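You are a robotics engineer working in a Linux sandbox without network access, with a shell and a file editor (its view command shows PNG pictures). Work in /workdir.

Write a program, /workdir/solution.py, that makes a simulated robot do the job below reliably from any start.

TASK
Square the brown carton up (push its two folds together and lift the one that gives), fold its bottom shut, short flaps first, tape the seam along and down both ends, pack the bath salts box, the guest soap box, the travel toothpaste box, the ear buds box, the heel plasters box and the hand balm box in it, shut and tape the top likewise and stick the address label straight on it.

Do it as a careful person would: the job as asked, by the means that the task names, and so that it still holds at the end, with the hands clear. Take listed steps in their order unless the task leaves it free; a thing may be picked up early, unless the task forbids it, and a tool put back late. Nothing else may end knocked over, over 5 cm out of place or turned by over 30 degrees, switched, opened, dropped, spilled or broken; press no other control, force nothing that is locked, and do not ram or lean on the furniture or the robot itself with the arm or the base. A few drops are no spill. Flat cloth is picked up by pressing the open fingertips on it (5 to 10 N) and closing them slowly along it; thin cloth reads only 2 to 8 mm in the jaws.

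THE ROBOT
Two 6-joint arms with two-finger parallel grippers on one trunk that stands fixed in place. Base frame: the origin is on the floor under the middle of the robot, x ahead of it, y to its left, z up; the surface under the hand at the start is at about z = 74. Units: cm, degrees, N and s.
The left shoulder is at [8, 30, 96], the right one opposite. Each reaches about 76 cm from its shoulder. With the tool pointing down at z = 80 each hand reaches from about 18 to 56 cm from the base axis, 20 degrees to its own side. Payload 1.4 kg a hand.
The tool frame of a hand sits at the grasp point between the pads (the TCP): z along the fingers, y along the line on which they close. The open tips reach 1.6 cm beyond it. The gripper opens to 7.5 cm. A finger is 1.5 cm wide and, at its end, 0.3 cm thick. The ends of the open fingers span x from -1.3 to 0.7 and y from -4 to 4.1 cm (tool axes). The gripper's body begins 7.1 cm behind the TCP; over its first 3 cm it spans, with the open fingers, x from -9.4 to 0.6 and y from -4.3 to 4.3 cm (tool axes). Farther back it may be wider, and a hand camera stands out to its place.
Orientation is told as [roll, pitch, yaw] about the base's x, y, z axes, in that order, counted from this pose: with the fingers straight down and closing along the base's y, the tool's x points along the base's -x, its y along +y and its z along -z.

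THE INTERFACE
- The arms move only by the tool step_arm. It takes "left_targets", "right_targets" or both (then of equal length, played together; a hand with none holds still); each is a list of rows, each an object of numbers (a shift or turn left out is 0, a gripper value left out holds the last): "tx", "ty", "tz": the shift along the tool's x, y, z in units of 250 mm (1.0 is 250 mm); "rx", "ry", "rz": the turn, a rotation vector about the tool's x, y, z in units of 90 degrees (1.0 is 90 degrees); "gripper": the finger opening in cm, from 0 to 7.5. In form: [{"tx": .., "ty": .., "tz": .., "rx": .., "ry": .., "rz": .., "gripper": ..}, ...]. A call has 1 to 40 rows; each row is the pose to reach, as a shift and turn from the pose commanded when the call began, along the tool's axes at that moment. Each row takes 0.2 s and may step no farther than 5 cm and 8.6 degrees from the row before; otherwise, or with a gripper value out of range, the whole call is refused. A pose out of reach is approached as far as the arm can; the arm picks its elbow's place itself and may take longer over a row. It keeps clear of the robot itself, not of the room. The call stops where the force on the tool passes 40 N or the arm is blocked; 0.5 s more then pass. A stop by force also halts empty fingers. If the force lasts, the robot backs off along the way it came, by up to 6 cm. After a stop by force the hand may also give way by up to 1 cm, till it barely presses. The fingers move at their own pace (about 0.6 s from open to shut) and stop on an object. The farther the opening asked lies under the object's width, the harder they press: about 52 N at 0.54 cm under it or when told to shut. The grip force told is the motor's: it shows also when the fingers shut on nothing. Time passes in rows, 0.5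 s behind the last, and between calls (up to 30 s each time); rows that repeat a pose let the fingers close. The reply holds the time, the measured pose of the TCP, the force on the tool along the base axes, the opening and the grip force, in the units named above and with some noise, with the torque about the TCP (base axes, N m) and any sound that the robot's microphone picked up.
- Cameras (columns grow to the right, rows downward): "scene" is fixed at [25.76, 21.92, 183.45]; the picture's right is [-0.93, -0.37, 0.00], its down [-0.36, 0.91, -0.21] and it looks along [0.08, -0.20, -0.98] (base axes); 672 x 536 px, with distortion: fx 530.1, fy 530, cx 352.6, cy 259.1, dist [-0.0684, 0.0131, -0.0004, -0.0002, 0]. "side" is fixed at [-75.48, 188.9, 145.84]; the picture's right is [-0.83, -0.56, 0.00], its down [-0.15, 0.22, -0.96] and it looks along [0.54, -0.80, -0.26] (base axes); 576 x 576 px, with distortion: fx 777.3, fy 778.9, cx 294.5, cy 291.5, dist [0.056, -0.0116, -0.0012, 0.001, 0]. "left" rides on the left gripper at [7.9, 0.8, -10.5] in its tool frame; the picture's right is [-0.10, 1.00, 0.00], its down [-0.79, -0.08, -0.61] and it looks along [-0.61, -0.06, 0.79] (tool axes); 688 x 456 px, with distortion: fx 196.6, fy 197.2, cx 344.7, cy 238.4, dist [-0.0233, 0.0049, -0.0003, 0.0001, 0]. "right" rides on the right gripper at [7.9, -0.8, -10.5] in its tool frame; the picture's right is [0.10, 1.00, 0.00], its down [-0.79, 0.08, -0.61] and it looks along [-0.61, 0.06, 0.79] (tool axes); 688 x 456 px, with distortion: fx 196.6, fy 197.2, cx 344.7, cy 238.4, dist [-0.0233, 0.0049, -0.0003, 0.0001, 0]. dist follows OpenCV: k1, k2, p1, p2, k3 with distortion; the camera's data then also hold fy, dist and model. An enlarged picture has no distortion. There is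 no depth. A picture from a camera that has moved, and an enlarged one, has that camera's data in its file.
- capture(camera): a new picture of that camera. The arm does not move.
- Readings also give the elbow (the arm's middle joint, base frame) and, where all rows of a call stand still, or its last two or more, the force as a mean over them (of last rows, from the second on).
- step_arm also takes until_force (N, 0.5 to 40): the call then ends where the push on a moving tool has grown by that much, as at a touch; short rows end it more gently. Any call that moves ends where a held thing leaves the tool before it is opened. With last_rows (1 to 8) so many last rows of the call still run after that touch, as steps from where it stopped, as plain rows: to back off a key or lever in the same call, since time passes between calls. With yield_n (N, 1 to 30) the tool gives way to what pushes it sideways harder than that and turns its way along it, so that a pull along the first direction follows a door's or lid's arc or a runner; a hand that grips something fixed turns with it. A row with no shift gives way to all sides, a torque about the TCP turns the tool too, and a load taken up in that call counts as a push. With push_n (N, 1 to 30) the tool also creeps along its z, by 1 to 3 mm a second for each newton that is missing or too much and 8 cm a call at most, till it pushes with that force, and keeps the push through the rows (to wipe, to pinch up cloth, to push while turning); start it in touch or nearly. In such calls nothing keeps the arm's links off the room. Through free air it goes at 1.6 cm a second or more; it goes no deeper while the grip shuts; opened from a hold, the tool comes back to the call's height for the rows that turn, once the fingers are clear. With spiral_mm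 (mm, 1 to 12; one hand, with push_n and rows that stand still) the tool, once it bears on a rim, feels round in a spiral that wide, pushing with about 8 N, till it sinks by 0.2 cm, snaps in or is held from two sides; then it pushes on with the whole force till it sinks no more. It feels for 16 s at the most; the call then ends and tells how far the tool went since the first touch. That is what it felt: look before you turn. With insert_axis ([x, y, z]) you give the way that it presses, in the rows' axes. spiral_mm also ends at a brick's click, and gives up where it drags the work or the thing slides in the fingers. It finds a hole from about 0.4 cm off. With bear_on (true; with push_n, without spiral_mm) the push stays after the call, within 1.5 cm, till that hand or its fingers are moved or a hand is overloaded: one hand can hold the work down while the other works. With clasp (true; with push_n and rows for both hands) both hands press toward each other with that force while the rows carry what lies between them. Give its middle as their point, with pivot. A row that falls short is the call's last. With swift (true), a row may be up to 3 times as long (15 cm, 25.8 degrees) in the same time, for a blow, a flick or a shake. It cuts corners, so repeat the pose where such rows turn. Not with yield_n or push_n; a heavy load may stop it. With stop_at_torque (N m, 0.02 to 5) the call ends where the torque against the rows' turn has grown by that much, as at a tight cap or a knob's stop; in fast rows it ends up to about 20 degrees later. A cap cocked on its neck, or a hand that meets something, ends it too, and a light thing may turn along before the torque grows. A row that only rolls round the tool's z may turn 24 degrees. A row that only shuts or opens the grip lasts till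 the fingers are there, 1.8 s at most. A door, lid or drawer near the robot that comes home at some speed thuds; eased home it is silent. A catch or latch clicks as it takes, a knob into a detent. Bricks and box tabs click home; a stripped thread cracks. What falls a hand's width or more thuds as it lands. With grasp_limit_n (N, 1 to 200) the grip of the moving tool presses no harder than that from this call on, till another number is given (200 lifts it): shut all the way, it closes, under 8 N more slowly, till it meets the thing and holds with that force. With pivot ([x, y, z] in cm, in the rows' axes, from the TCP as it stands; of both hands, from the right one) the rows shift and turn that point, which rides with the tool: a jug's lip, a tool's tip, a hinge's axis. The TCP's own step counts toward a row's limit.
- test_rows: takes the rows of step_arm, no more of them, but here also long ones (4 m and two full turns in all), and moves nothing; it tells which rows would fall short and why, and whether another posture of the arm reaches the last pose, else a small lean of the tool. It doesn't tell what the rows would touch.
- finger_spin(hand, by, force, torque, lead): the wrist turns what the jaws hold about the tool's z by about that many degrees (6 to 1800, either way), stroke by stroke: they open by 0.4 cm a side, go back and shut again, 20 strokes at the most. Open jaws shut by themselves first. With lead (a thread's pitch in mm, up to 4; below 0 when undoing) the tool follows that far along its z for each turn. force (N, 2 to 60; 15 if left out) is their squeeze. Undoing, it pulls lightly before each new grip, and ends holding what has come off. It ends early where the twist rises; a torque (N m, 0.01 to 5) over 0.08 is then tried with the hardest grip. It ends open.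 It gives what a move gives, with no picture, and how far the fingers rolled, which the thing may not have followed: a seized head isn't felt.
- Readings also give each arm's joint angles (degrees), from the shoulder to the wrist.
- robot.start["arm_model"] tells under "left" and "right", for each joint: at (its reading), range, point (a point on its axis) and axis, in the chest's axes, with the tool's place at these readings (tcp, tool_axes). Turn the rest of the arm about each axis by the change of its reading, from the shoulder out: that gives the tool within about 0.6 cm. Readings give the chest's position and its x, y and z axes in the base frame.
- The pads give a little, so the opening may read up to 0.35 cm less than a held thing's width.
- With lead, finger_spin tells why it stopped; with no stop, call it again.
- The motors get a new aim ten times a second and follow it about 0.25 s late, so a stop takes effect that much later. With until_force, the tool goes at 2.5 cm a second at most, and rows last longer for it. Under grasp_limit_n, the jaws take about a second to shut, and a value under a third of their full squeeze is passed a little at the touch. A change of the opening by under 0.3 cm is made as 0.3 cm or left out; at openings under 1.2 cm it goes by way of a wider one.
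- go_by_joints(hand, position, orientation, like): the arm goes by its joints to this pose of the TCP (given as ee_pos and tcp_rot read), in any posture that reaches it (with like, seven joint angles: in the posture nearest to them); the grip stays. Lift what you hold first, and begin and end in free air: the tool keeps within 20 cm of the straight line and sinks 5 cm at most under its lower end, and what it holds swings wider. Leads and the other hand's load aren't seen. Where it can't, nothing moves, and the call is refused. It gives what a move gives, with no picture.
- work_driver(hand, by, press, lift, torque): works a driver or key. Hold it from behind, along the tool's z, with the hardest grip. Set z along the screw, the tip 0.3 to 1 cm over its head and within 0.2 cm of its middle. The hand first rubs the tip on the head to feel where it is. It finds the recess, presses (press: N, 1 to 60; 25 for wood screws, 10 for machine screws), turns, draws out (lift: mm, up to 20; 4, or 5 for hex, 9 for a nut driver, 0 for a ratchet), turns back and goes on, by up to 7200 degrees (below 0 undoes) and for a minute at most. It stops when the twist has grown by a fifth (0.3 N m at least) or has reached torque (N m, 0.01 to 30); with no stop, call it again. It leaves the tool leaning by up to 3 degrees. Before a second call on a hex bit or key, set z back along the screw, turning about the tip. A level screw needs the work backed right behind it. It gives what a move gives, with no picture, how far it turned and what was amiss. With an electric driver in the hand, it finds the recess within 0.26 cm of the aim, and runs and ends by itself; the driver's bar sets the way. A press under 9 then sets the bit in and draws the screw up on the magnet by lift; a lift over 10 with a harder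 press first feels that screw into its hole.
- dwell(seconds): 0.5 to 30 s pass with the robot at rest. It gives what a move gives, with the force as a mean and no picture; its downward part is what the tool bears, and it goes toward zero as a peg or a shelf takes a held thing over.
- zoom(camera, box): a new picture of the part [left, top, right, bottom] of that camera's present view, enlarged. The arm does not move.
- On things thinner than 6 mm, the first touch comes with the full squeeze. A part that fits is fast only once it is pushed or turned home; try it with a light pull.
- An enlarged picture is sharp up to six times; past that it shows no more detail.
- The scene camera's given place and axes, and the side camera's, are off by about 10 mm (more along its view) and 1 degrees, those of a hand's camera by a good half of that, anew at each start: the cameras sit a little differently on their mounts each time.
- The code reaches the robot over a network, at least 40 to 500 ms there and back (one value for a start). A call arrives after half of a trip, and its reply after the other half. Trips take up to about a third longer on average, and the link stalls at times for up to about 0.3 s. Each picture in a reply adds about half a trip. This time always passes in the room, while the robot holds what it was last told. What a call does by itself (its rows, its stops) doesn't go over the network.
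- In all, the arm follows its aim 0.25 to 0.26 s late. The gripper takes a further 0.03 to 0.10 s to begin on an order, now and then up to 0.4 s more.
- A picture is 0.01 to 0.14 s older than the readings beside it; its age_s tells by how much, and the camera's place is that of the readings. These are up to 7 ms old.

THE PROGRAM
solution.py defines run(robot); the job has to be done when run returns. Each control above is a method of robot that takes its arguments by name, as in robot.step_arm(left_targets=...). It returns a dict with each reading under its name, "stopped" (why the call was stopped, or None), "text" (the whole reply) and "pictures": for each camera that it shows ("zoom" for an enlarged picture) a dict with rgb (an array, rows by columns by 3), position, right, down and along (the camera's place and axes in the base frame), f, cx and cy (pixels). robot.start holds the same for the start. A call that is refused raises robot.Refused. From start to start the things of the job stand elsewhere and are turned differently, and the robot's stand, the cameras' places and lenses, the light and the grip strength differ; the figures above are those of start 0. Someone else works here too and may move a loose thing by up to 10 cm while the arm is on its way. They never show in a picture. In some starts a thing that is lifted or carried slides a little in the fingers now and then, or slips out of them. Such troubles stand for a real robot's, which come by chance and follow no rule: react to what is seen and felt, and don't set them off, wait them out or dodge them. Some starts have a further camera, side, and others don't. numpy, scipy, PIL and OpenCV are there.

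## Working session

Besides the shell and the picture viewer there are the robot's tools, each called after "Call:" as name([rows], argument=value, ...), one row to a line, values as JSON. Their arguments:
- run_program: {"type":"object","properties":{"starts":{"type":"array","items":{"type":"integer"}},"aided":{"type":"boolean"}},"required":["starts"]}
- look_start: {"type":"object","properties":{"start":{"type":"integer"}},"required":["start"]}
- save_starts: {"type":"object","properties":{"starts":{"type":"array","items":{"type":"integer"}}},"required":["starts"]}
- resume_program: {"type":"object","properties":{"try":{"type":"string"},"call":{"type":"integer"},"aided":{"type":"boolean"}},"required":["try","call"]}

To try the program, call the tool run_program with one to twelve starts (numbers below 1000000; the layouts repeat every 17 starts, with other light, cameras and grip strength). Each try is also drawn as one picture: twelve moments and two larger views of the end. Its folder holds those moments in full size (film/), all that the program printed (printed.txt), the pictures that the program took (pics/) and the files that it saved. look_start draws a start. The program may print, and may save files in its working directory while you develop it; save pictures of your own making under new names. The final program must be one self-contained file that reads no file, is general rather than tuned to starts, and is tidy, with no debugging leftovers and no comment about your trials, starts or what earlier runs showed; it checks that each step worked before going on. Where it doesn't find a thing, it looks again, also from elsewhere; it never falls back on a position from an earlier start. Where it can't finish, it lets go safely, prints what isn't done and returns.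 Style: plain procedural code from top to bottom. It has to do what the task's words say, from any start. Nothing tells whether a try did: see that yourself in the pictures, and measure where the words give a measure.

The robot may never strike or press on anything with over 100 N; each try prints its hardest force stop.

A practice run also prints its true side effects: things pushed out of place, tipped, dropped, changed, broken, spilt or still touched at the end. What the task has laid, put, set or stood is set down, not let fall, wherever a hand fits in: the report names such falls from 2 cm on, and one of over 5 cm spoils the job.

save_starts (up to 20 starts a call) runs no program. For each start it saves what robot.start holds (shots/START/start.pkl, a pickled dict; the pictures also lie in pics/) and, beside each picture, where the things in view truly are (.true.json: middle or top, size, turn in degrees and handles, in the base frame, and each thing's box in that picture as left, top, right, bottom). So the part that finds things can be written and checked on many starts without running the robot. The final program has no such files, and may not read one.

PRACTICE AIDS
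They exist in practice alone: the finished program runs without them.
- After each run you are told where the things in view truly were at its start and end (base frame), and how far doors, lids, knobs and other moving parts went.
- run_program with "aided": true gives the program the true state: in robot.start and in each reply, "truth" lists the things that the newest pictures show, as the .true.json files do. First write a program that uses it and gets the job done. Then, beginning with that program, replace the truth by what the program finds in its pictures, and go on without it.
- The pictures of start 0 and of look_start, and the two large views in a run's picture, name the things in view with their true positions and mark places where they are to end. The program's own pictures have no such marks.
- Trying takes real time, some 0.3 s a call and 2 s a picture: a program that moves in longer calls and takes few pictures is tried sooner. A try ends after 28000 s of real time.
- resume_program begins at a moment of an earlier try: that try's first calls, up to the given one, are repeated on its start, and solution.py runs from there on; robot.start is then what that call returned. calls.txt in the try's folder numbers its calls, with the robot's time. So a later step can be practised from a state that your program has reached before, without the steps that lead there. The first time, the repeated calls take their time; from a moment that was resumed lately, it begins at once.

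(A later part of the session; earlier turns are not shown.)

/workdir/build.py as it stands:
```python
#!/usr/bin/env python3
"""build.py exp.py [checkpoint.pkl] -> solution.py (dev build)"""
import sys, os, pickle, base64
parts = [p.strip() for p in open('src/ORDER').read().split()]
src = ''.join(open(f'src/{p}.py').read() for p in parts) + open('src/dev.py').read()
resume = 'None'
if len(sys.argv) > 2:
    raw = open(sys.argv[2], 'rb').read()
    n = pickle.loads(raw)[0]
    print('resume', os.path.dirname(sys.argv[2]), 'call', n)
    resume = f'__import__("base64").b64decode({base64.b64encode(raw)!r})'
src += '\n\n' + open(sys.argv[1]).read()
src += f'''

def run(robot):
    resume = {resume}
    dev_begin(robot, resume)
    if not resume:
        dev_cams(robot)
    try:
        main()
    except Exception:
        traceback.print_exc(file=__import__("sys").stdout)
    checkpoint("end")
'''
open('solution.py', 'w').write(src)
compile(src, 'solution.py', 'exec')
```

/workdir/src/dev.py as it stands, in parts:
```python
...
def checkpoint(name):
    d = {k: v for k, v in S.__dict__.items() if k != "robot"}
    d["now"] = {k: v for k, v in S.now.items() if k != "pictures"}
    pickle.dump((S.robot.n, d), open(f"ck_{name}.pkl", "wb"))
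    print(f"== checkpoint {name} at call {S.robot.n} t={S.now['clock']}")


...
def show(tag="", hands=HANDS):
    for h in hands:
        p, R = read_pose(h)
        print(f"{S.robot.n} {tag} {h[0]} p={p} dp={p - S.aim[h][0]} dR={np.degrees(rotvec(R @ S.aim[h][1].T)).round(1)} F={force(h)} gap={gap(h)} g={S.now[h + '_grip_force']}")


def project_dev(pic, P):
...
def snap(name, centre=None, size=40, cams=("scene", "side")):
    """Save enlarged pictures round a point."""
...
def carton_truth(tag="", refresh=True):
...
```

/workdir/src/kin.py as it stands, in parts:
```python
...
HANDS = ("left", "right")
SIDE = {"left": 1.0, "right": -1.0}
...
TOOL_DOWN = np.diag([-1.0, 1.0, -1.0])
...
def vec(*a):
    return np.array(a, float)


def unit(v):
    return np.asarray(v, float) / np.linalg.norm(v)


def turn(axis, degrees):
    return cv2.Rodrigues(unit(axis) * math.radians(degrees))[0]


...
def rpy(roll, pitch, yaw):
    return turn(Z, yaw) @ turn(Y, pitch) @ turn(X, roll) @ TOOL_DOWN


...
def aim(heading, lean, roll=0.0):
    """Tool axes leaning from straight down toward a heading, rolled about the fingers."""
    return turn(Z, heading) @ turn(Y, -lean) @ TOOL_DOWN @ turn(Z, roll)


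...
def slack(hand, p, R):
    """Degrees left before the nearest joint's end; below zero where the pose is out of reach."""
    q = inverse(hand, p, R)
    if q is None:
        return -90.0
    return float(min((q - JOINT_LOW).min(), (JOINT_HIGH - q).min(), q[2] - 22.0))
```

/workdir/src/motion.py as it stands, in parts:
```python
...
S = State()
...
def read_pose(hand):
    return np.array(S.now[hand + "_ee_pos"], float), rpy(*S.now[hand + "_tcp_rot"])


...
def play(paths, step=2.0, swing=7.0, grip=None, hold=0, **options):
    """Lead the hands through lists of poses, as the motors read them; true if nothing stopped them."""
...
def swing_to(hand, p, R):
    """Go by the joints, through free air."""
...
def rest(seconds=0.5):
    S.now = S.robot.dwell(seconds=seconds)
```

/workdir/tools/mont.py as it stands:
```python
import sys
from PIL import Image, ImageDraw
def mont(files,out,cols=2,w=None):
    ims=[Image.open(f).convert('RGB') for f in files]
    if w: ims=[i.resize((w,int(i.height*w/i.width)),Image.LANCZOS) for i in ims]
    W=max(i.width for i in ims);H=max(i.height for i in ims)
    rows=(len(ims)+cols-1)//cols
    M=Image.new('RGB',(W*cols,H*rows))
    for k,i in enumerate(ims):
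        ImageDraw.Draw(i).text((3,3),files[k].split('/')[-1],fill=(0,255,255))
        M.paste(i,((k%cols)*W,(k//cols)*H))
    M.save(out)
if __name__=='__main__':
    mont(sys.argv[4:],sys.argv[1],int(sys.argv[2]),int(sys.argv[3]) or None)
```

View /workdir/tmp/a.png

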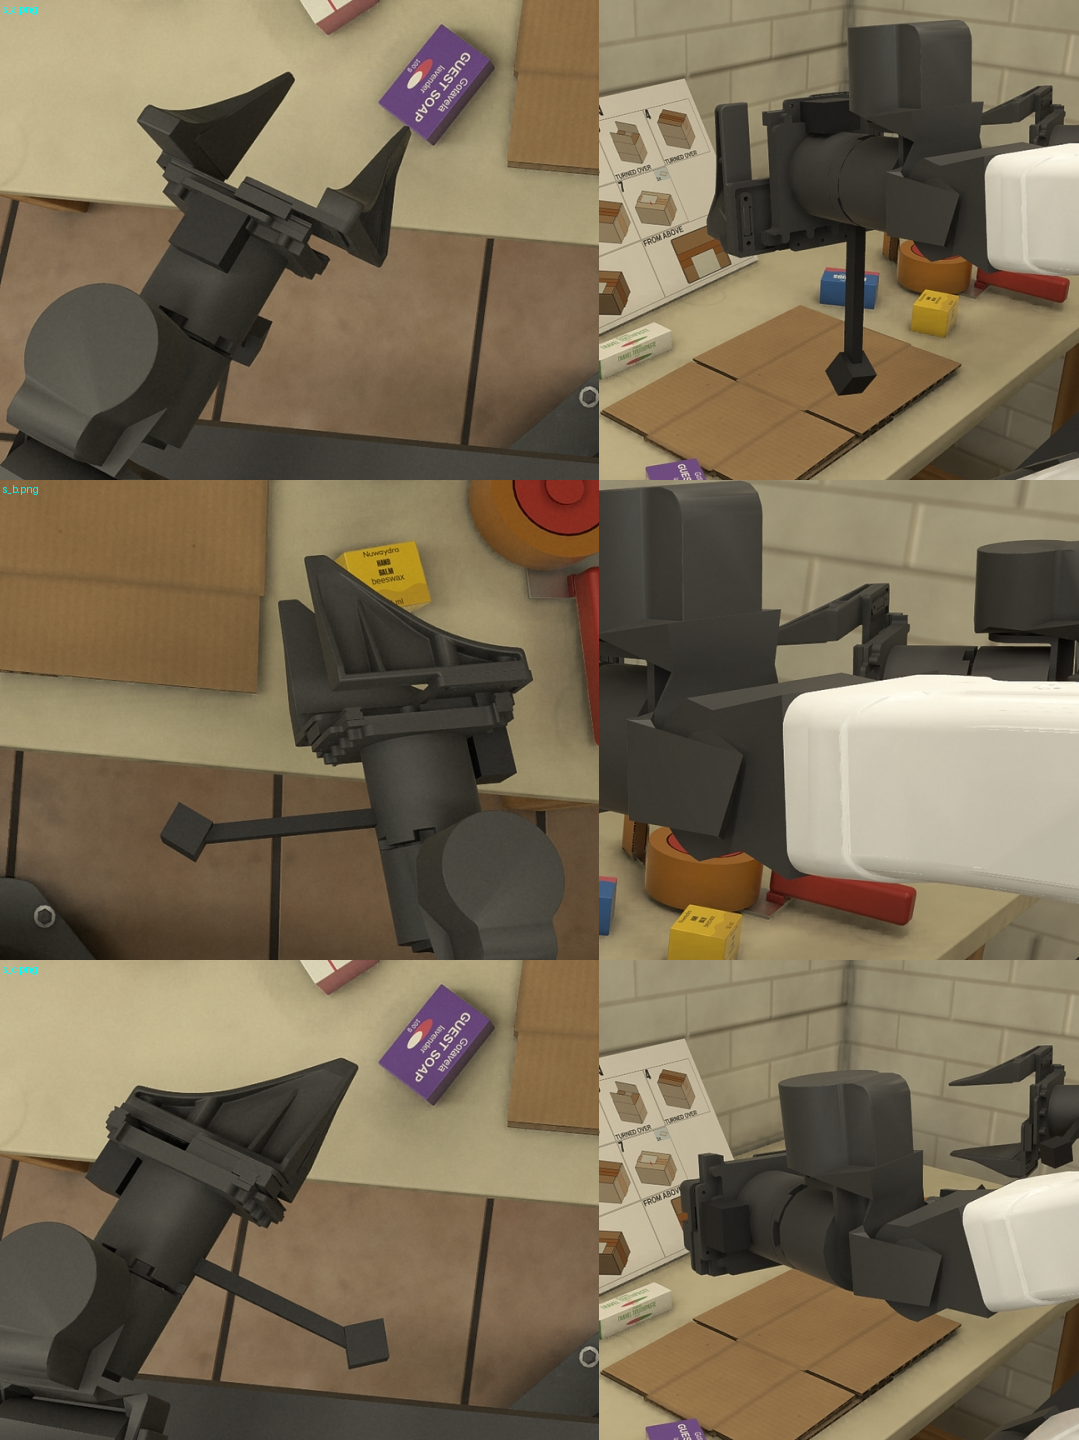

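View /workdir/tmp/b.png

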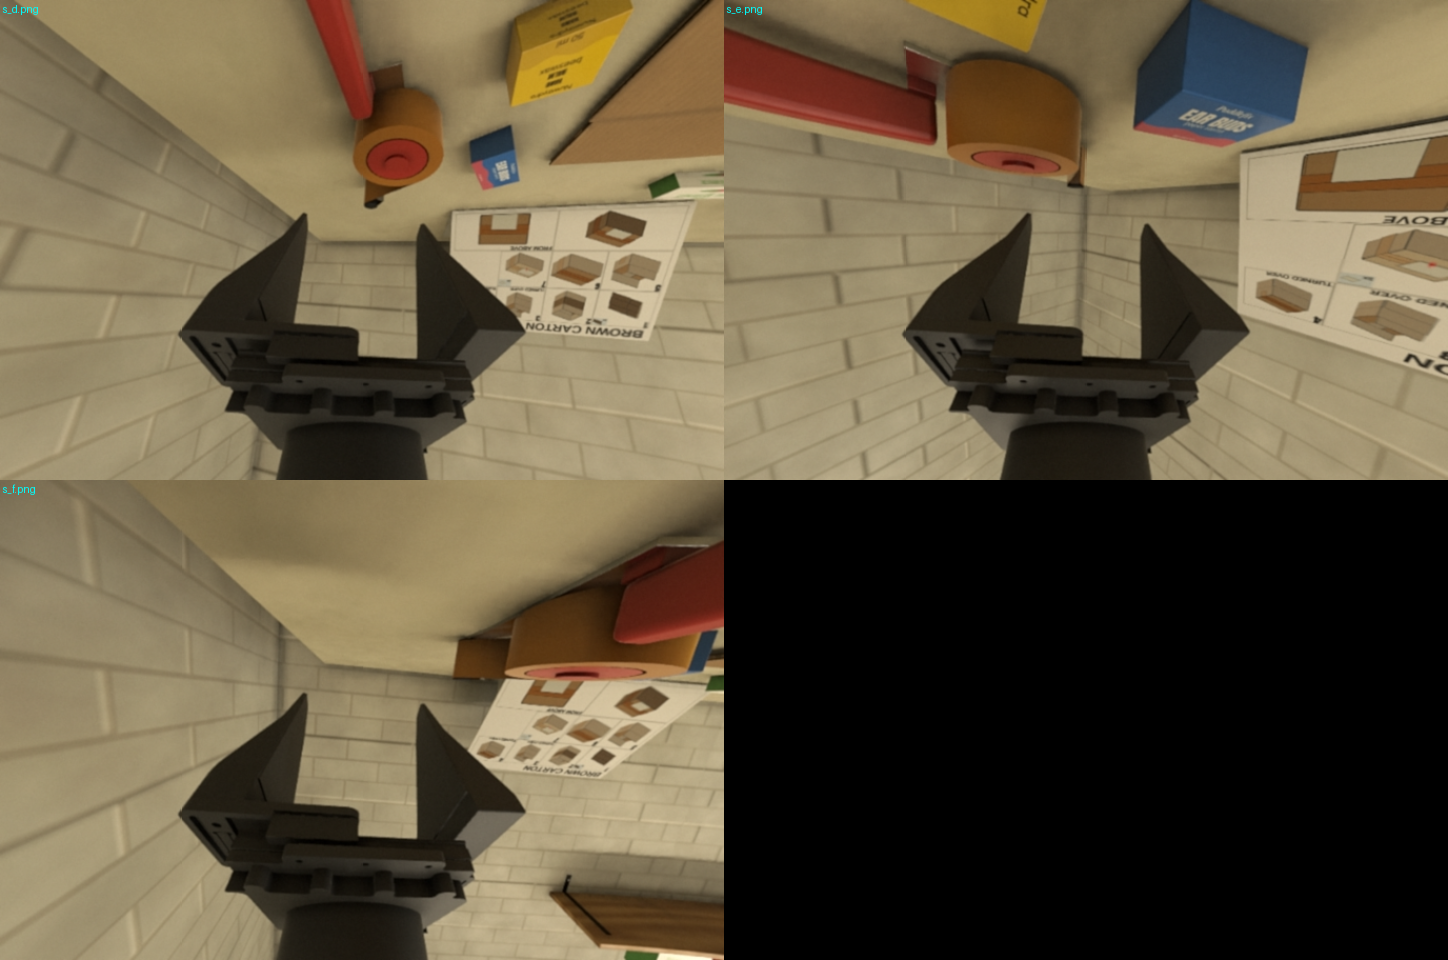

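View /workdir/tmp/c.png

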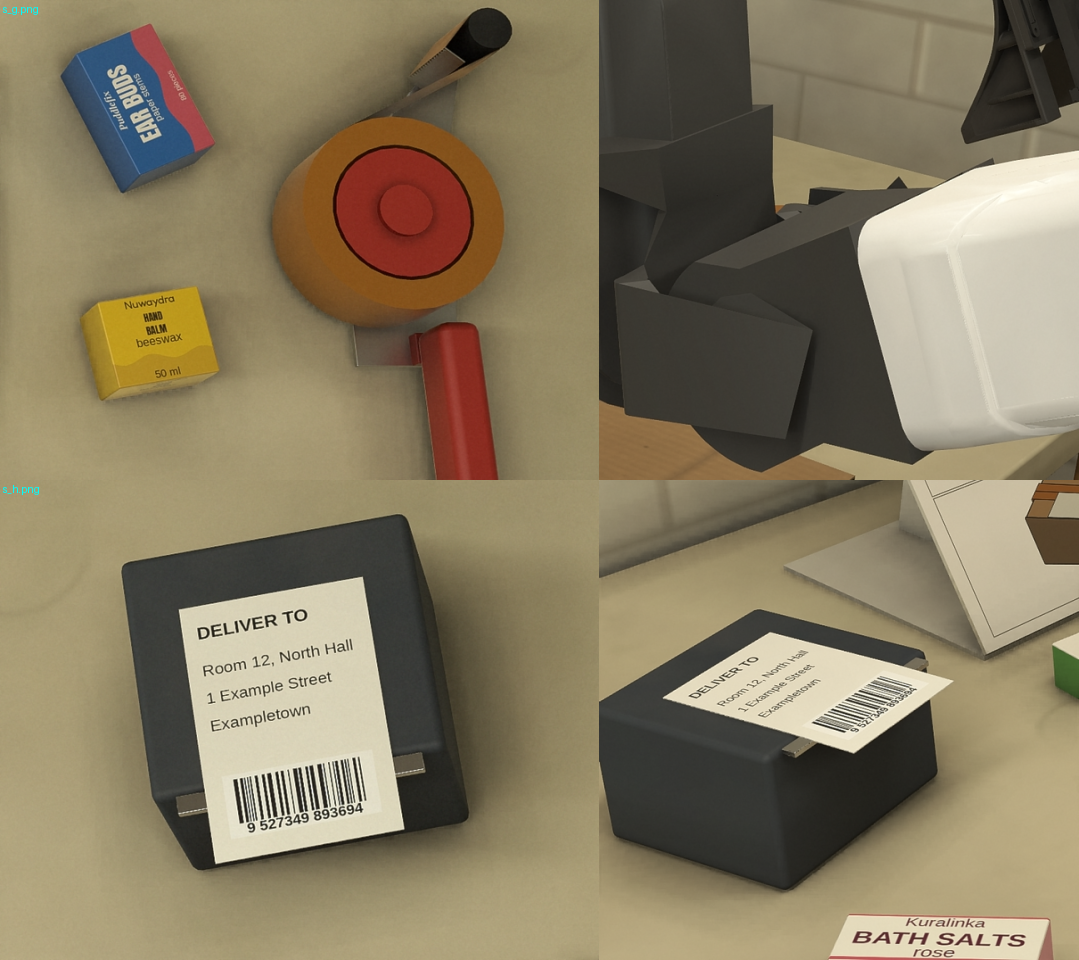

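```bash
cd /workdir; cat >> src/dev.py <<'EOF'


def close_up(name, hand, point, size):
    """Enlarged hand camera picture round a point."""
    c = S.robot.capture(camera=hand)["pictures"][hand]
    u = project_dev(c, point)[0]
    w = size / np.linalg.norm(np.array(point) - c["position"]) * c["f"] / 2
    H, W = c["rgb"].shape[:2]
    box = [int(max(0, u[0] - w)), int(max(0, u[1] - w * 0.75)), int(min(W, u[0] + w)), int(min(H, u[1] + w * 0.75))]
    try:
        z = S.robot.zoom(camera=hand, box=box)["pictures"]["zoom"]
    except Exception as e:
        print("zoom failed", box, e); z = c
    Image.fromarray(z["rgb"]).save(f"s_{name}.png")
    return z
EOF
cat > exp/e2.py <<'EOF'
def main():
    swing_to('left',vec(20,60,100),aim(30,10))
    P=vec(62,-47,77)
    for i,(p,R) in enumerate([(vec(60,-52,88),aim(-22,35,80)),(vec(63,-43,86),aim(-13,40,-80)),(vec(70,-50,86),aim(-17,65,-70)),(vec(70,-45,86),aim(-13,65,70)),(vec(56,-46,86),aim(-17,20,0)),(vec(62,-34,82),aim(-5,45,90))]):
        print(slack('right',p,R))
        try:
            swing_to('right',p+5*Z,R); swing_to('right',p,R)
        except Exception as e: print(e); continue
        close_up(f'g{i}','right',P,16)
        print(S.robot.truth.get('red tape gun'))
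EOF
python3 build.py exp/e2.py
```

```text
(no output)
```

Call:
run_program(starts=[5], aided=true)

```text
start 5: the program ran to its end; ended at 17 s after 25 calls; force stops 0; side effects: none; picture: runs/004_start5/film.png
truly, at the start (base frame, cm): brown carton middle [50.3, 3.5, 74.2], turned -90.0 degrees; bath salts box middle [52.3, 31.6, 76.0], turned -140.0 degrees; brown carton inside top [45.8, 3.5, 81.8], turned -90.0 degrees; guest soap box middle [43.6, 20.6, 75.5], turned 149.0 degrees; travel toothpaste box middle [70.2, 3.2, 75.4], turned -93.0 degrees; ear buds box middle [60.4, -30.4, 75.9], turned 28.0 degrees; heel plasters box middle [54.5, 46.1, 75.2], turned -149.0 degrees; hand balm box middle [46.7, -31.2, 76.0], turned -75.0 degrees; address label middle [69.8, 25.5, 81.5], turned -74.0 degrees; brown carton back bottom flap middle [41.3, -11.5, 75.1], turned to 0.0 degrees (shut 90.0, open 0.0); brown carton right bottom flap middle [41.7, -15.0, 74.4], turned to -0.0 degrees (shut 90.0, open 0.0); brown carton back wall middle [50.2, -11.5, 75.1], turned to 178.0 degrees (shut 90.0, open 0.0); brown carton front bottom flap middle [41.4, 3.5, 74.2], turned to 0.0 degrees (shut 90.0, open 0.0); brown carton left bottom flap middle [41.8, 7.0, 74.8], turned to 0.0 degrees (shut 90.0, open 0.0); brown carton left wall middle [50.3, 7.0, 74.8], turned to 2.0 degrees (shut 90.0, open 0.0); brown carton back top flap middle [59.1, -11.5, 75.1], turned to 0.0 degrees (shut 90.0, open 0.0)
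truly, at the end (base frame, cm): brown carton middle [50.3, 3.5, 74.2], turned -90.0 degrees; bath salts box middle [52.3, 31.6, 76.0], turned -140.0 degrees; brown carton inside top [45.8, 3.5, 81.8], turned -90.0 degrees; guest soap box middle [43.6, 20.6, 75.5], turned 149.0 degrees; travel toothpaste box middle [70.2, 3.2, 75.4], turned -93.0 degrees; ear buds box middle [60.4, -30.4, 75.9], turned 28.0 degrees; heel plasters box middle [54.5, 46.1, 75.2], turned -149.0 degrees; hand balm box middle [46.7, -31.2, 76.0], turned -75.0 degrees; address label middle [69.8, 25.5, 81.5], turned -74.0 degrees; red tape gun middle [50.9, -45.2, 76.9], turned 5.0 degrees; brown carton back top flap middle [59.1, -11.5, 75.1], turned to 0.0 degrees (shut 90.0, open 0.0); brown carton back wall middle [50.2, -11.5, 75.1], turned to 178.0 degrees (shut 90.0, open 0.0); brown carton right bottom flap middle [41.7, -15.0, 74.4], turned to -0.0 degrees (shut 90.0, open 0.0); brown carton back bottom flap middle [41.3, -11.5, 75.1], turned to 0.0 degrees (shut 90.0, open 0.0); packing leaflet middle [87.8, -11.0, 87.3], turned -87.0 degrees; brown carton front top flap middle [59.1, 3.5, 74.2], turned to 0.0 degrees (shut 90.0, open 0.0)
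truly, parts that move: brown carton back bottom flap turns from 90 (shut) to 0 (open) degrees: 0 at the start, 0 to 0 on the way, 0 at the end; brown carton right bottom flap turns from 90 (shut) to 0 (open) degrees: -0 at the start, -0 to -0 on the way, -0 at the end; brown carton back wall turns from 90 (shut) to 0 (open) degrees: 178 at the start, 178 to 178 on the way, 178 at the end; brown carton front bottom flap turns from 90 (shut) to 0 (open) degrees: 0 at the start, 0 to 0 on the way, 0 at the end; brown carton left bottom flap turns from 90 (shut) to 0 (open) degrees: 0 at the start, 0 to 0 on the way, 0 at the end; brown carton left wall turns from 90 (shut) to 0 (open) degrees: 2 at the start, 2 to 2 on the way, 2 at the end; brown carton back top flap turns from 90 (shut) to 0 (open) degrees: 0 at the start, 0 to 0 on the way, 0 at the end; brown carton right top flap turns from 90 (shut) to 0 (open) degrees: -0 at the start, -0 to -0 on the way, -0 at the end
42.270301888485136
{'name': 'red tape gun', 'centre': [50.9, -45.2, 76.9], 'size': [30.7, 12.5, 5.8], 'yaw': 5.0, 'tilt': 0, 'foot_top_z': [74.0, 79.8], 'handles': [[41.8, -47.7, 76.9]]}
42.06726452666349
{'name': 'red tape gun', 'centre': [50.9, -45.2, 76.9], 'size': [30.7, 12.5, 5.8], 'yaw': 5.0, 'tilt': 0, 'foot_top_z': [74.0, 79.8], 'handles': [[41.8, -47.7, 76.9]]}
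49.71179601532313
{'name': 'red tape gun', 'centre': [50.9, -45.2, 76.9], 'size': [30.7, 12.5, 5.8], 'yaw': 5.0, 'tilt': 0, 'foot_top_z': [74.0, 79.8], 'handles': [[41.8, -47.7, 76.9]]}
50.05420602329072
{'name': 'red tape gun', 'centre': [50.9, -45.2, 76.9], 'size': [30.7, 12.5, 5.8], 'yaw': 5.0, 'tilt': 0, 'foot_top_z': [74.0, 79.8], 'handles': [[41.8, -47.7, 76.9]]}
31.815617151180902
{'name': 'red tape gun', 'centre': [50.9, -45.2, 76.9], 'size': [30.7, 12.5, 5.8], 'yaw': 5.0, 'tilt': 0, 'foot_top_z': [74.0, 79.8], 'handles': [[41.8, -47.7, 76.9]]}
31.19603237405633
{'name': 'red tape gun', 'centre': [50.9, -45.2, 76.9], 'size': [30.7, 12.5, 5.8], 'yaw': 5.0, 'tilt': 0, 'foot_top_z': [74.0, 79.8], 'handles': [[41.8, -47.7, 76.9]]}
== checkpoint end at call 25 t=17.1
```

```bash
cd /workdir; P=$(ls -d runs/* | tail -1); python3 tools/mont.py tmp/a.png 3 600 $P/s_g*.png
```

```text
(no output)
```

View /workdir/tmp/a.png

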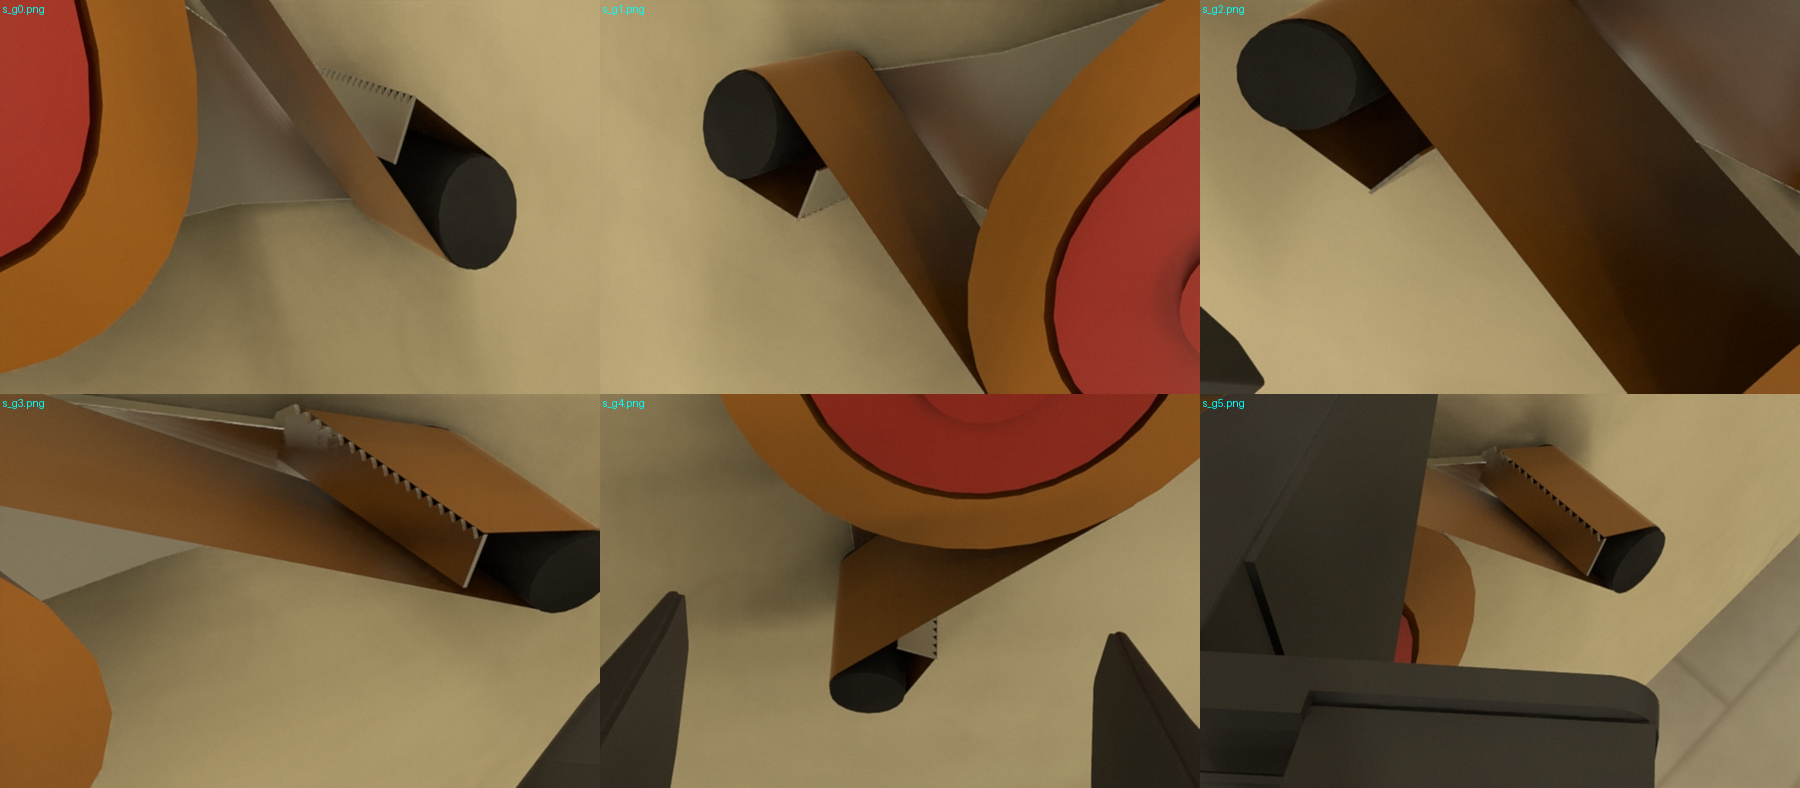

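```bash
cd /workdir; cat > tools/common.py <<'EOF'
import json, pickle, sys, glob, os
for _p in open('/workdir/src/ORDER').read().split():
    exec(open(f'/workdir/src/{_p}.py').read())
from PIL import Image
np.set_printoptions(precision=2, suppress=True, linewidth=200)
def load_pic(path):
    d=json.load(open(path.replace('.png','.json')))
    d={k:(np.array(v,float) if isinstance(v,list) else v) for k,v in d.items()}
    d['rgb']=np.array(Image.open(path).convert('RGB'))
    return d
def proj0(pic,P):
    A=np.array([pic["right"],pic["down"],pic["along"]])
    c=(P-pic["position"])@A.T
    x=c[...,:2]/c[...,2:]
    if "dist" in pic:
        r2=(x**2).sum(-1,keepdims=True); x=x*(1+pic["dist"][0]*r2+pic["dist"][1]*r2**2)
    return x*pic["f"]+[pic["cx"],pic["cy"]]
def ortho0(pic,o,yaw,xr,yr,z,s=30,grid=True):
    xs=np.arange(xr[0],xr[1],1/s); ys=np.arange(yr[1],yr[0],-1/s)
    gx,gy=np.meshgrid(xs,ys)
    P=np.stack([gx,gy,gx*0],-1)@turn(Z,yaw).T+[o[0],o[1],z]
    u=proj0(pic,P).astype(np.float32)
    im=cv2.remap(pic['rgb'],u[...,0],u[...,1],cv2.INTER_LINEAR)
    if grid:
        for x in range(int(np.ceil(xr[0])),int(xr[1])+1):
            for y in range(int(np.ceil(yr[0])),int(yr[1])+1):
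                cv2.circle(im,(int((x-xr[0])*s),int((yr[1]-y)*s)),2 if (x%5==0 and y%5==0) else 1,(0,255,255) if (x%5==0 or y%5==0) else (0,0,255),-1)
        cv2.circle(im,(int((-xr[0])*s),int((yr[1])*s)),6,(0,255,0),1)
    return im
EOF
cat > tmp/o.py <<'EOF'
exec(open('tools/common.py').read())
a=load_pic('runs/002_start5/pics/009_zoom.png');b=load_pic('runs/002_start5/pics/010_zoom.png')
out=[]
for z in (79.5,):
    A=ortho0(a,(50.9,-45.2),5,(-18,19),(-9,9),z,40);B=ortho0(b,(50.9,-45.2),5,(-18,19),(-9,9),z,40)
    out.append(np.where(A.sum(2,keepdims=True)>0,np.maximum(A,0),B)); out[-1][:,:600]=B[:,:600]
Image.fromarray(np.vstack(out)).save('tmp/a.png')
EOF
python3 tmp/o.py
```

```text
(no output)
```

View /workdir/tmp/a.png

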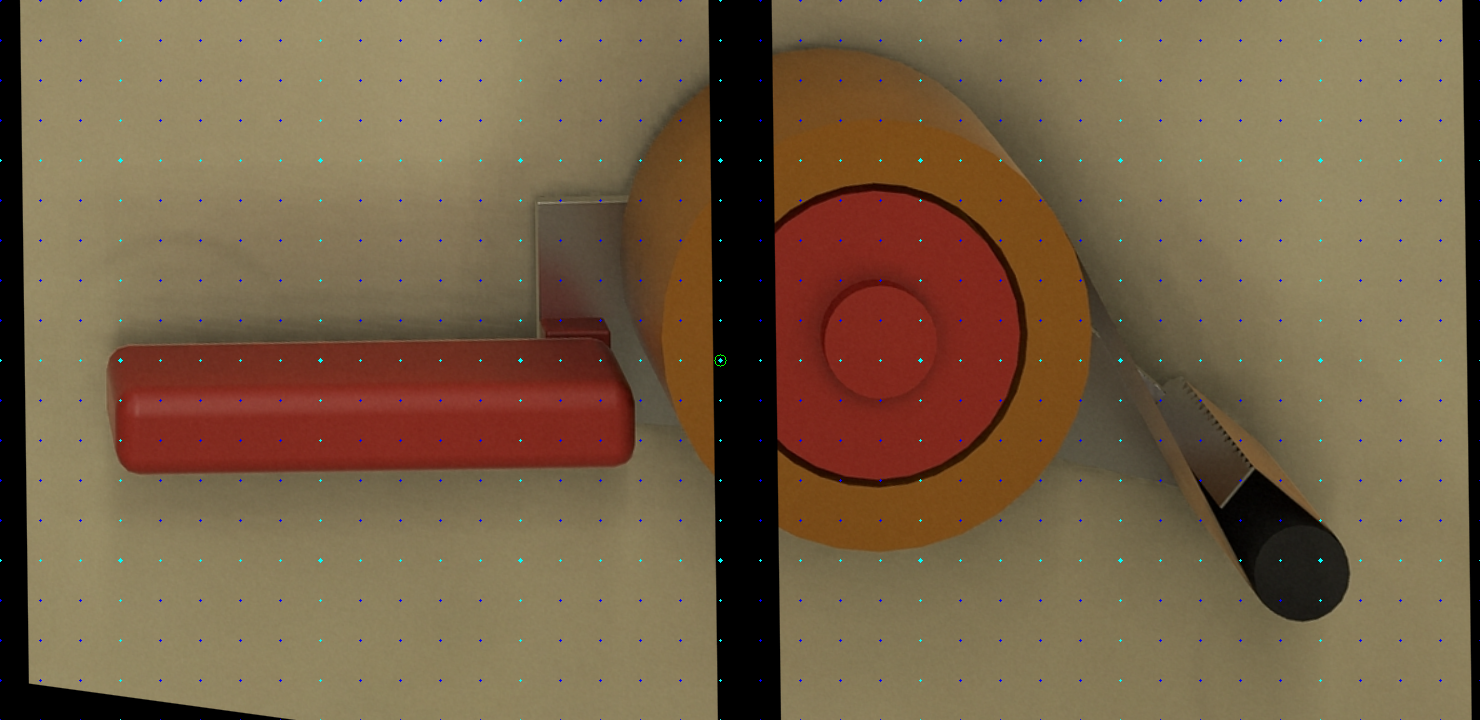

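```bash
cd /workdir; cat >> src/dev.py <<'EOF'


TIP0 = vec(-0.3, 0, 1.6)


def tp(p, R, tip=TIP0):
    return np.array(p, float) - R @ tip, R


def look(tag=""):
    S.robot.truth = {}
    for c in S.cams:
        S.robot.capture(camera=c)
    carton_truth(tag)
EOF
cat > tools/last.sh <<'EOF'
#!/bin/bash
# last.sh cols width pattern : montage of the last run's snapshots
P=$(ls -d /workdir/runs/* | sort -V | tail -1); python3 /workdir/tools/mont.py /workdir/tmp/a.png ${1:-2} ${2:-0} $(ls -tr $P/s_${3:-}*.png | sort -V)
EOF
chmod +x tools/last.sh
cat > exp/e3.py <<'EOF'
def main():
    c=S.robot.truth['brown carton']; C=np.array(c['centre']); C[2]=74
    u=turn(Z,c['yaw'])@X   # toward right fold
    A=C-11*u; B=C+11*u
    RL=rpy(-15,-10,0); RR=rpy(30,-10,0)
    play({h:[S.aim[h]] for h in HANDS},grip={'left':0,'right':0},hold=3)
    swing_to('left',*tp(A-1.5*u+8*Z,RL)); swing_to('right',*tp(B+16.5*u+8*Z,RR))
    play({'left':[tp(A-1.5*u-1*Z,RL)]},step=0.5,until_force=5); show('down',['left'])
    play({'right':[tp(B+16.8*u-1*Z,RR)]},step=0.5,until_force=5); show('down',['right'])
    zl=(read_pose('left')[0]+RL@TIP0)[2]; zr=(read_pose('right')[0]+RR@TIP0)[2]
    print(zl,zr)
    A[2]=zl+0.1; B[2]=zr+0.1
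    play({'left':[tp(A-0.0*u,RL)],'right':[tp(B+14*u,RR)]},step=0.3); show('in')
    look(); snap('0',C-5*Y,50)
    checkpoint('in')
    for k,th in enumerate([10,25,50,75,90]):
        t=math.radians(th)
        play({'right':[tp(B+13.5*(math.cos(t)*u+math.sin(t)*Z),RR)]},step=0.7); show(th); carton_truth()
        if k in (0,2,4): snap(f'{k+1}',C-5*Y+5*Z,50)
    checkpoint('sq')
    p,R=S.aim['right']
    play({'right':[(p+9*u,R)]},step=0.7); show(); carton_truth()
    rest(3); look(); snap('9',C-5*Y+5*Z,50)
EOF
python3 build.py exp/e3.py
```

```text
(no output)
```

Call:
run_program(starts=[12], aided=true)

```text
start 12: the program ran to its end; ended at 41 s after 27 calls; force stops 0; side effects: parcel left is still touched; picture: runs/005_start12/film.png
truly, at the start (base frame, cm): brown carton middle [49.0, 7.5, 74.2], turned -90.0 degrees; bath salts box middle [36.9, 27.2, 76.0], turned 73.0 degrees; brown carton inside top [44.5, 7.5, 81.8], turned -90.0 degrees; guest soap box middle [41.4, 49.0, 75.5], turned 18.0 degrees; travel toothpaste box middle [69.6, 23.5, 75.4], turned -2.0 degrees; ear buds box middle [66.8, -0.1, 75.9], turned -74.0 degrees; heel plasters box middle [47.0, 23.4, 75.2], turned -113.0 degrees; hand balm box middle [69.6, -22.5, 76.0], turned 86.0 degrees; address label middle [61.5, 37.5, 81.5], turned -90.0 degrees; brown carton back bottom flap middle [40.1, -7.5, 75.1], turned to 0.0 degrees (shut 90.0, open 0.0); brown carton right bottom flap middle [40.5, -11.0, 74.4], turned to -0.0 degrees (shut 90.0, open 0.0); brown carton front bottom flap middle [40.1, 7.5, 74.2], turned to 0.0 degrees (shut 90.0, open 0.0); brown carton left bottom flap middle [40.5, 11.0, 74.8], turned to 0.0 degrees (shut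 90.0, open 0.0); brown carton back wall middle [49.0, -7.5, 75.1], turned to 178.0 degrees (shut 90.0, open 0.0); brown carton left wall middle [49.0, 11.0, 74.8], turned to 2.0 degrees (shut 90.0, open 0.0); brown carton back top flap middle [57.9, -7.5, 75.1], turned to 0.0 degrees (shut 90.0, open 0.0)
truly, at the end (base frame, cm): brown carton middle [49.0, 7.6, 74.2], turned -90.0 degrees; bath salts box middle [36.9, 27.2, 76.0], turned 73.0 degrees; brown carton inside top [44.6, 7.6, 81.9], turned -90.0 degrees; guest soap box middle [41.4, 49.0, 75.5], turned 18.0 degrees; travel toothpaste box middle [69.6, 23.5, 75.4], turned -2.0 degrees; ear buds box middle [66.8, -0.1, 75.9], turned -74.0 degrees; heel plasters box middle [51.0, 27.3, 75.2], turned -113.0 degrees; hand balm box middle [69.6, -22.5, 76.0], turned 86.0 degrees; address label middle [61.5, 37.5, 81.5], turned -90.0 degrees; brown carton left wall middle [49.0, 11.1, 74.8], turned to 2.0 degrees (shut 90.0, open 0.0); brown carton left bottom flap middle [40.6, 11.2, 74.8], turned to 0.0 degrees (shut 90.0, open 0.0); brown carton left top flap middle [57.5, 11.1, 74.8], turned to 0.0 degrees (shut 90.0, open 0.0); brown carton front bottom flap middle [40.2, 7.7, 74.2], turned to 0.0 degrees (shut 90.0, open 0.0); brown carton front top flap middle [57.9, 7.6, 74.2], turned to -0.0 degrees (shut 90.0, open 0.0); brown carton back wall middle [49.0, -7.4, 75.1], turned to 178.0 degrees (shut 90.0, open 0.0); brown carton right bottom flap middle [40.5, -10.9, 74.4], turned to -0.0 degrees (shut 90.0, open 0.0)
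truly, parts that move: brown carton back bottom flap turns from 90 (shut) to 0 (open) degrees: 0 at the start, 0 to 0 on the way, 0 at the end; brown carton right bottom flap turns from 90 (shut) to 0 (open) degrees: -0 at the start, -0 to -0 on the way, -0 at the end; brown carton front bottom flap turns from 90 (shut) to 0 (open) degrees: 0 at the start, 0 to 0 on the way, 0 at the end; brown carton left bottom flap turns from 90 (shut) to 0 (open) degrees: 0 at the start, 0 to 0 on the way, 0 at the end; brown carton back wall turns from 90 (shut) to 0 (open) degrees: 178 at the start, 178 to 178 on the way, 178 at the end; brown carton left wall turns from 90 (shut) to 0 (open) degrees: 2 at the start, 2 to 2 on the way, 2 at the end; brown carton back top flap turns from 90 (shut) to 0 (open) degrees: 0 at the start, 0 to 0 on the way, 0 at the end; brown carton left top flap turns from 90 (shut) to 0 (open) degrees: 0 at the start, 0 to 0 on the way, 0 at the end
es on the row's line, as far along as the tool got]
5 down r p=[ 49.11 -21.35  76.67] dp=[0. 0. 0.] dR=[0. 0. 0.] F=[ 1.4 -0.9 -2. ] gap=0.0 g=36.0
74.29009246519736 75.35750480217617
6 in l p=[48.32 19.34 75.74] dp=[-0.12  0.43 -0.12] dR=[ 0.3  0.2 -0. ] F=[-1.1  1.6  0.6] gap=0.0 g=36.0
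6 in r p=[ 48.47 -18.98  76.39] dp=[ 0.01 -0.68 -0.38] dR=[-0.3  0.  -0.4] F=[ 5.2 -1.6 -1.4] gap=0.0 g=35.7
   T  C [49.0, 7.7, 74.2] yaw -90.0 tilt 0 bbf=0 bw=178 fbf=0 lbf=0 ltf=0 lw=2 rbf=-0
== checkpoint in at call 10 t=16.4
11 10 l p=[48.33 19.34 75.75] dp=[-0.11  0.43 -0.11] dR=[ 0.4  0.2 -0. ] F=[-0.7  1.1 -0.2] gap=0.0 g=36.0
11 10 r p=[ 48.1  -18.06  78.33] dp=[-0.36 -0.47 -0.78] dR=[-0.5  0.7 -0.1] F=[ 0.4 -1.4 -2.8] gap=0.0 g=36.0
   T  C [49.0, 7.7, 74.2] yaw -90.0 tilt 0 bbf=0 bw=178 fbf=0 lbf=0 ltf=0 lw=2 rbf=-0
14 25 l p=[48.33 19.32 75.75] dp=[-0.11  0.41 -0.11] dR=[ 0.4  0.2 -0. ] F=[0. 2. 0.] gap=0.0 g=35.7
14 25 r p=[ 48.17 -16.86  81.74] dp=[-0.29 -0.32 -0.74] dR=[-0.2  0.6 -0. ] F=[ 0.7 -0.6 -3.2] gap=0.0 g=36.6
   T  C [49.0, 7.7, 74.2] yaw -90.0 tilt 0 bbf=0 bw=178 fbf=0 lbf=0 ltf=0 lw=2 rbf=-0
15 50 l p=[48.33 19.3  75.75] dp=[-0.11  0.39 -0.11] dR=[ 0.4  0.2 -0. ] F=[-0.4  1.3 -0.3] gap=0.0 g=36.1
15 50 r p=[ 48.28 -13.17  86.44] dp=[-0.18 -0.19 -0.67] dR=[0.2 0.6 0.1] F=[-0.5 -0.9 -2.5] gap=0.0 g=35.6
   T  C [49.0, 7.7, 74.2] yaw -90.0 tilt 0 bbf=0 bw=178 fbf=0 ftf=0 lbf=0 ltf=0 lw=2 rbf=-0
18 75 l p=[48.33 19.26 75.78] dp=[-0.11  0.35 -0.08] dR=[ 0.4  0.2 -0.1] F=[-0.5  1.4  0.3] gap=0.0 g=36.2
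18 75 r p=[48.38 -8.02 89.56] dp=[-0.08 -0.23 -0.25] dR=[0.2 0.  0.1] F=[-2.4 -0.5 -2.4] gap=0.0 g=36.1
   T  C [49.0, 7.7, 74.2] yaw -90.0 tilt 0 bbf=0 bw=178 fbf=0 ftf=0 lbf=0 ltf=0 lw=2 rbf=-0
19 90 l p=[48.33 19.25 75.78] dp=[-0.11  0.34 -0.08] dR=[ 0.4  0.2 -0.1] F=[-0.8  0.5 -0.9] gap=0.0 g=35.8
19 90 r p=[48.42 -4.55 90.93] dp=[-0.04 -0.25  0.66] dR=[ 0.5 -0.9  0.1] F=[-6.3 -2.7 -1.8] gap=0.0 g=35.7
   T  C [49.0, 7.7, 74.2] yaw -90.0 tilt 0 bbf=0 bw=178 fbf=0 ftf=-0 lbf=0 ltf=0 lw=2 rbf=-0
== checkpoint sq at call 21 t=30.9
22  l p=[48.33 19.23 75.78] dp=[-0.11  0.32 -0.08] dR=[ 0.4  0.2 -0.1] F=[-0.7  0.8  0.3] gap=0.0 g=36.4
22  r p=[ 48.68 -13.24  89.89] dp=[ 0.22  0.06 -0.38] dR=[-0.6 -0.2 -0.3] F=[ 4.3  2.2 -0.2] gap=0.0 g=35.9
   T  C [49.0, 7.6, 74.2] yaw -90.0 tilt 0 bbf=0 bw=178 fbf=0 ftf=-0 lbf=0 ltf=0 lw=2 rbf=-0
   T  C [49.0, 7.6, 74.2] yaw -90.0 tilt 0 bw=178 fbf=0 ftf=-0 lbf=0 ltf=0 lw=2 rbf=-0
== checkpoint end at call 27 t=39.0
```

```bash
cd /workdir; tools/last.sh 2 800
```

```text
(no output)
```

View /workdir/tmp/a.png

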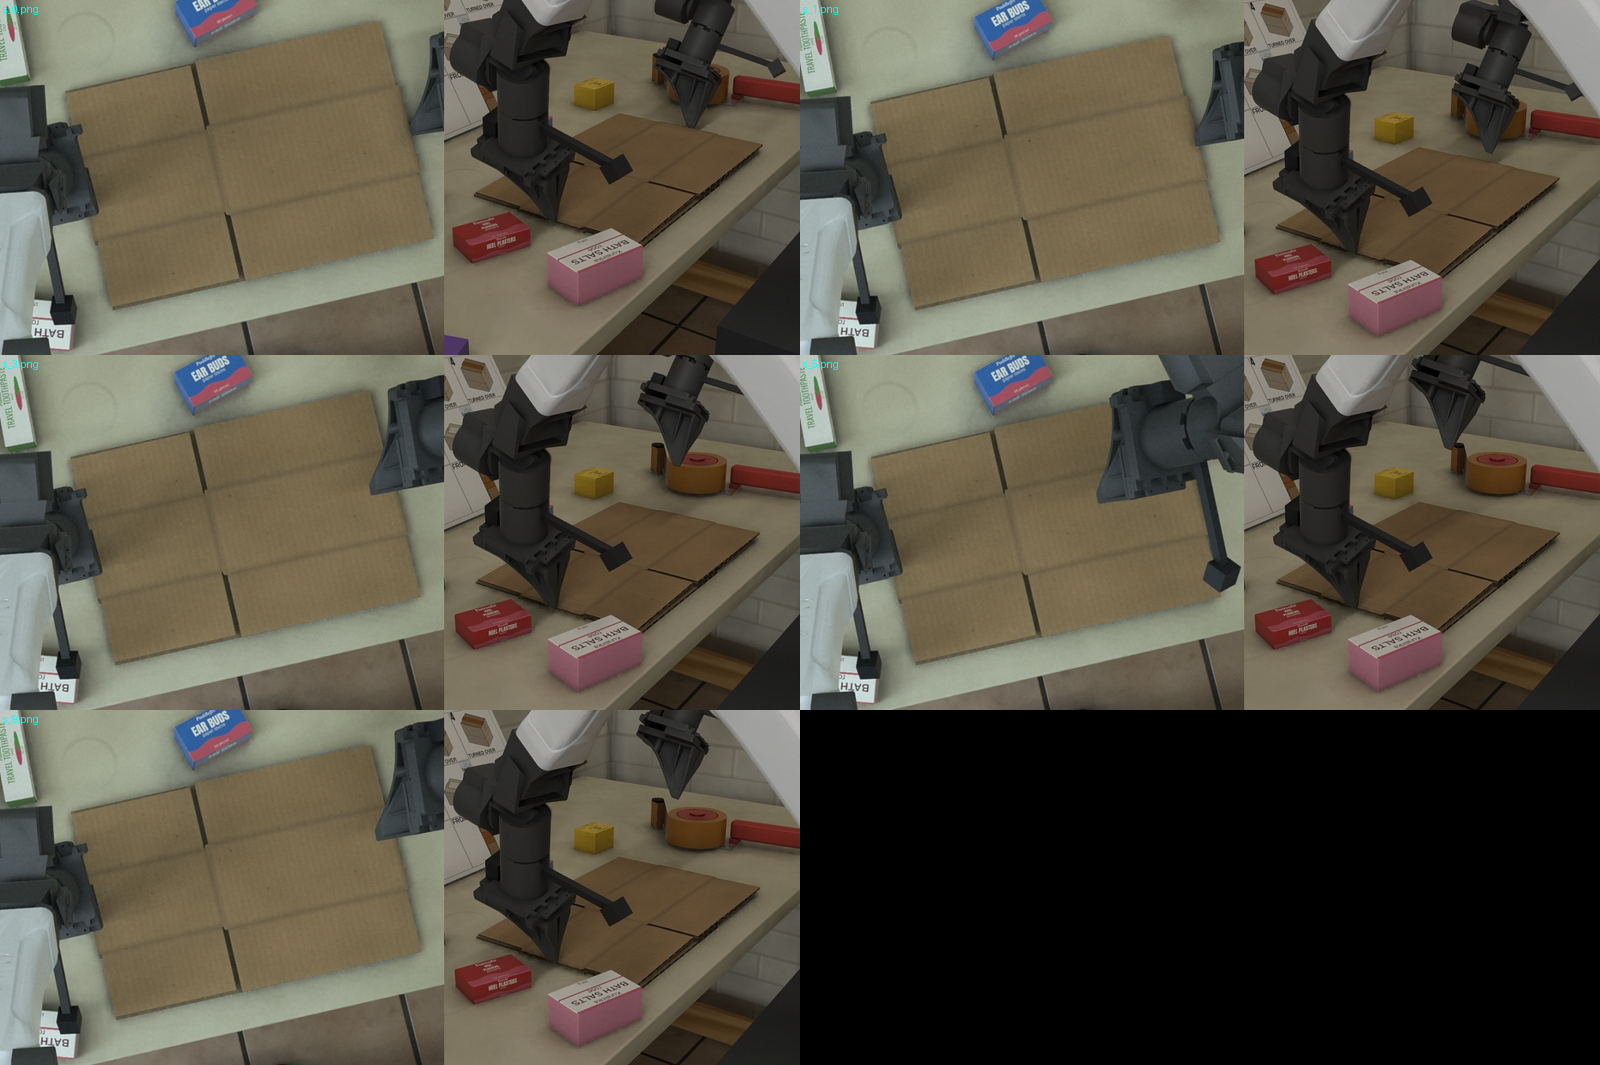

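```bash
cd /workdir; cat > exp/e4.py <<'EOF'
def main():
    rng=np.random.default_rng(1)
    log=[]
    for h in HANDS:
        o='right' if h=='left' else 'left'
        swing_to(o,vec(15,58*SIDE[o],100),aim(60*SIDE[o],10))
        n=0; poses=[]
        while len(poses)<26:
            p=vec(rng.uniform(28,55),SIDE[h]*rng.uniform(-8,35),rng.uniform(90,102))
            hd=math.degrees(math.atan2(p[1]-30*SIDE[h],p[0]-6))
            R=turn(Z,hd)@turn(Y,-rng.uniform(-10,55))@turn(X,rng.uniform(-40,40))@TOOL_DOWN@turn(Z,rng.uniform(-100,100))
            if slack(h,p,R)<5: continue
            cam=p+R@vec(7.9,0,-10.5); al=R@vec(-0.61,0,0.79); dn=R@vec(-0.79,0,-0.61)
            v=unit(vec(46,-3,74)-cam)
            if v@al<0.7 or v@dn>-0.1 or cam[2]<92: continue
            poses.append((p,R))
        for p,R in poses:
            try: swing_to(h,p,R)
            except Exception as e: print('refused',e); continue
            rest(0.5)
            c=S.robot.capture(camera=h)['pictures'][h]
            log.append(dict(hand=h,pic=c,now={k:v for k,v in S.now.items() if k not in('pictures','truth')},aim=(p,R),truth=dict(S.robot.truth)))
    swing_to('right',vec(15,-58,100),aim(-60,10))
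    sc=S.robot.capture(camera='scene')['pictures']['scene']
    pickle.dump((log,sc,dict(S.robot.truth)),open('log.pkl','wb'))
EOF
python3 build.py exp/e4.py
```

```text
(no output)
```

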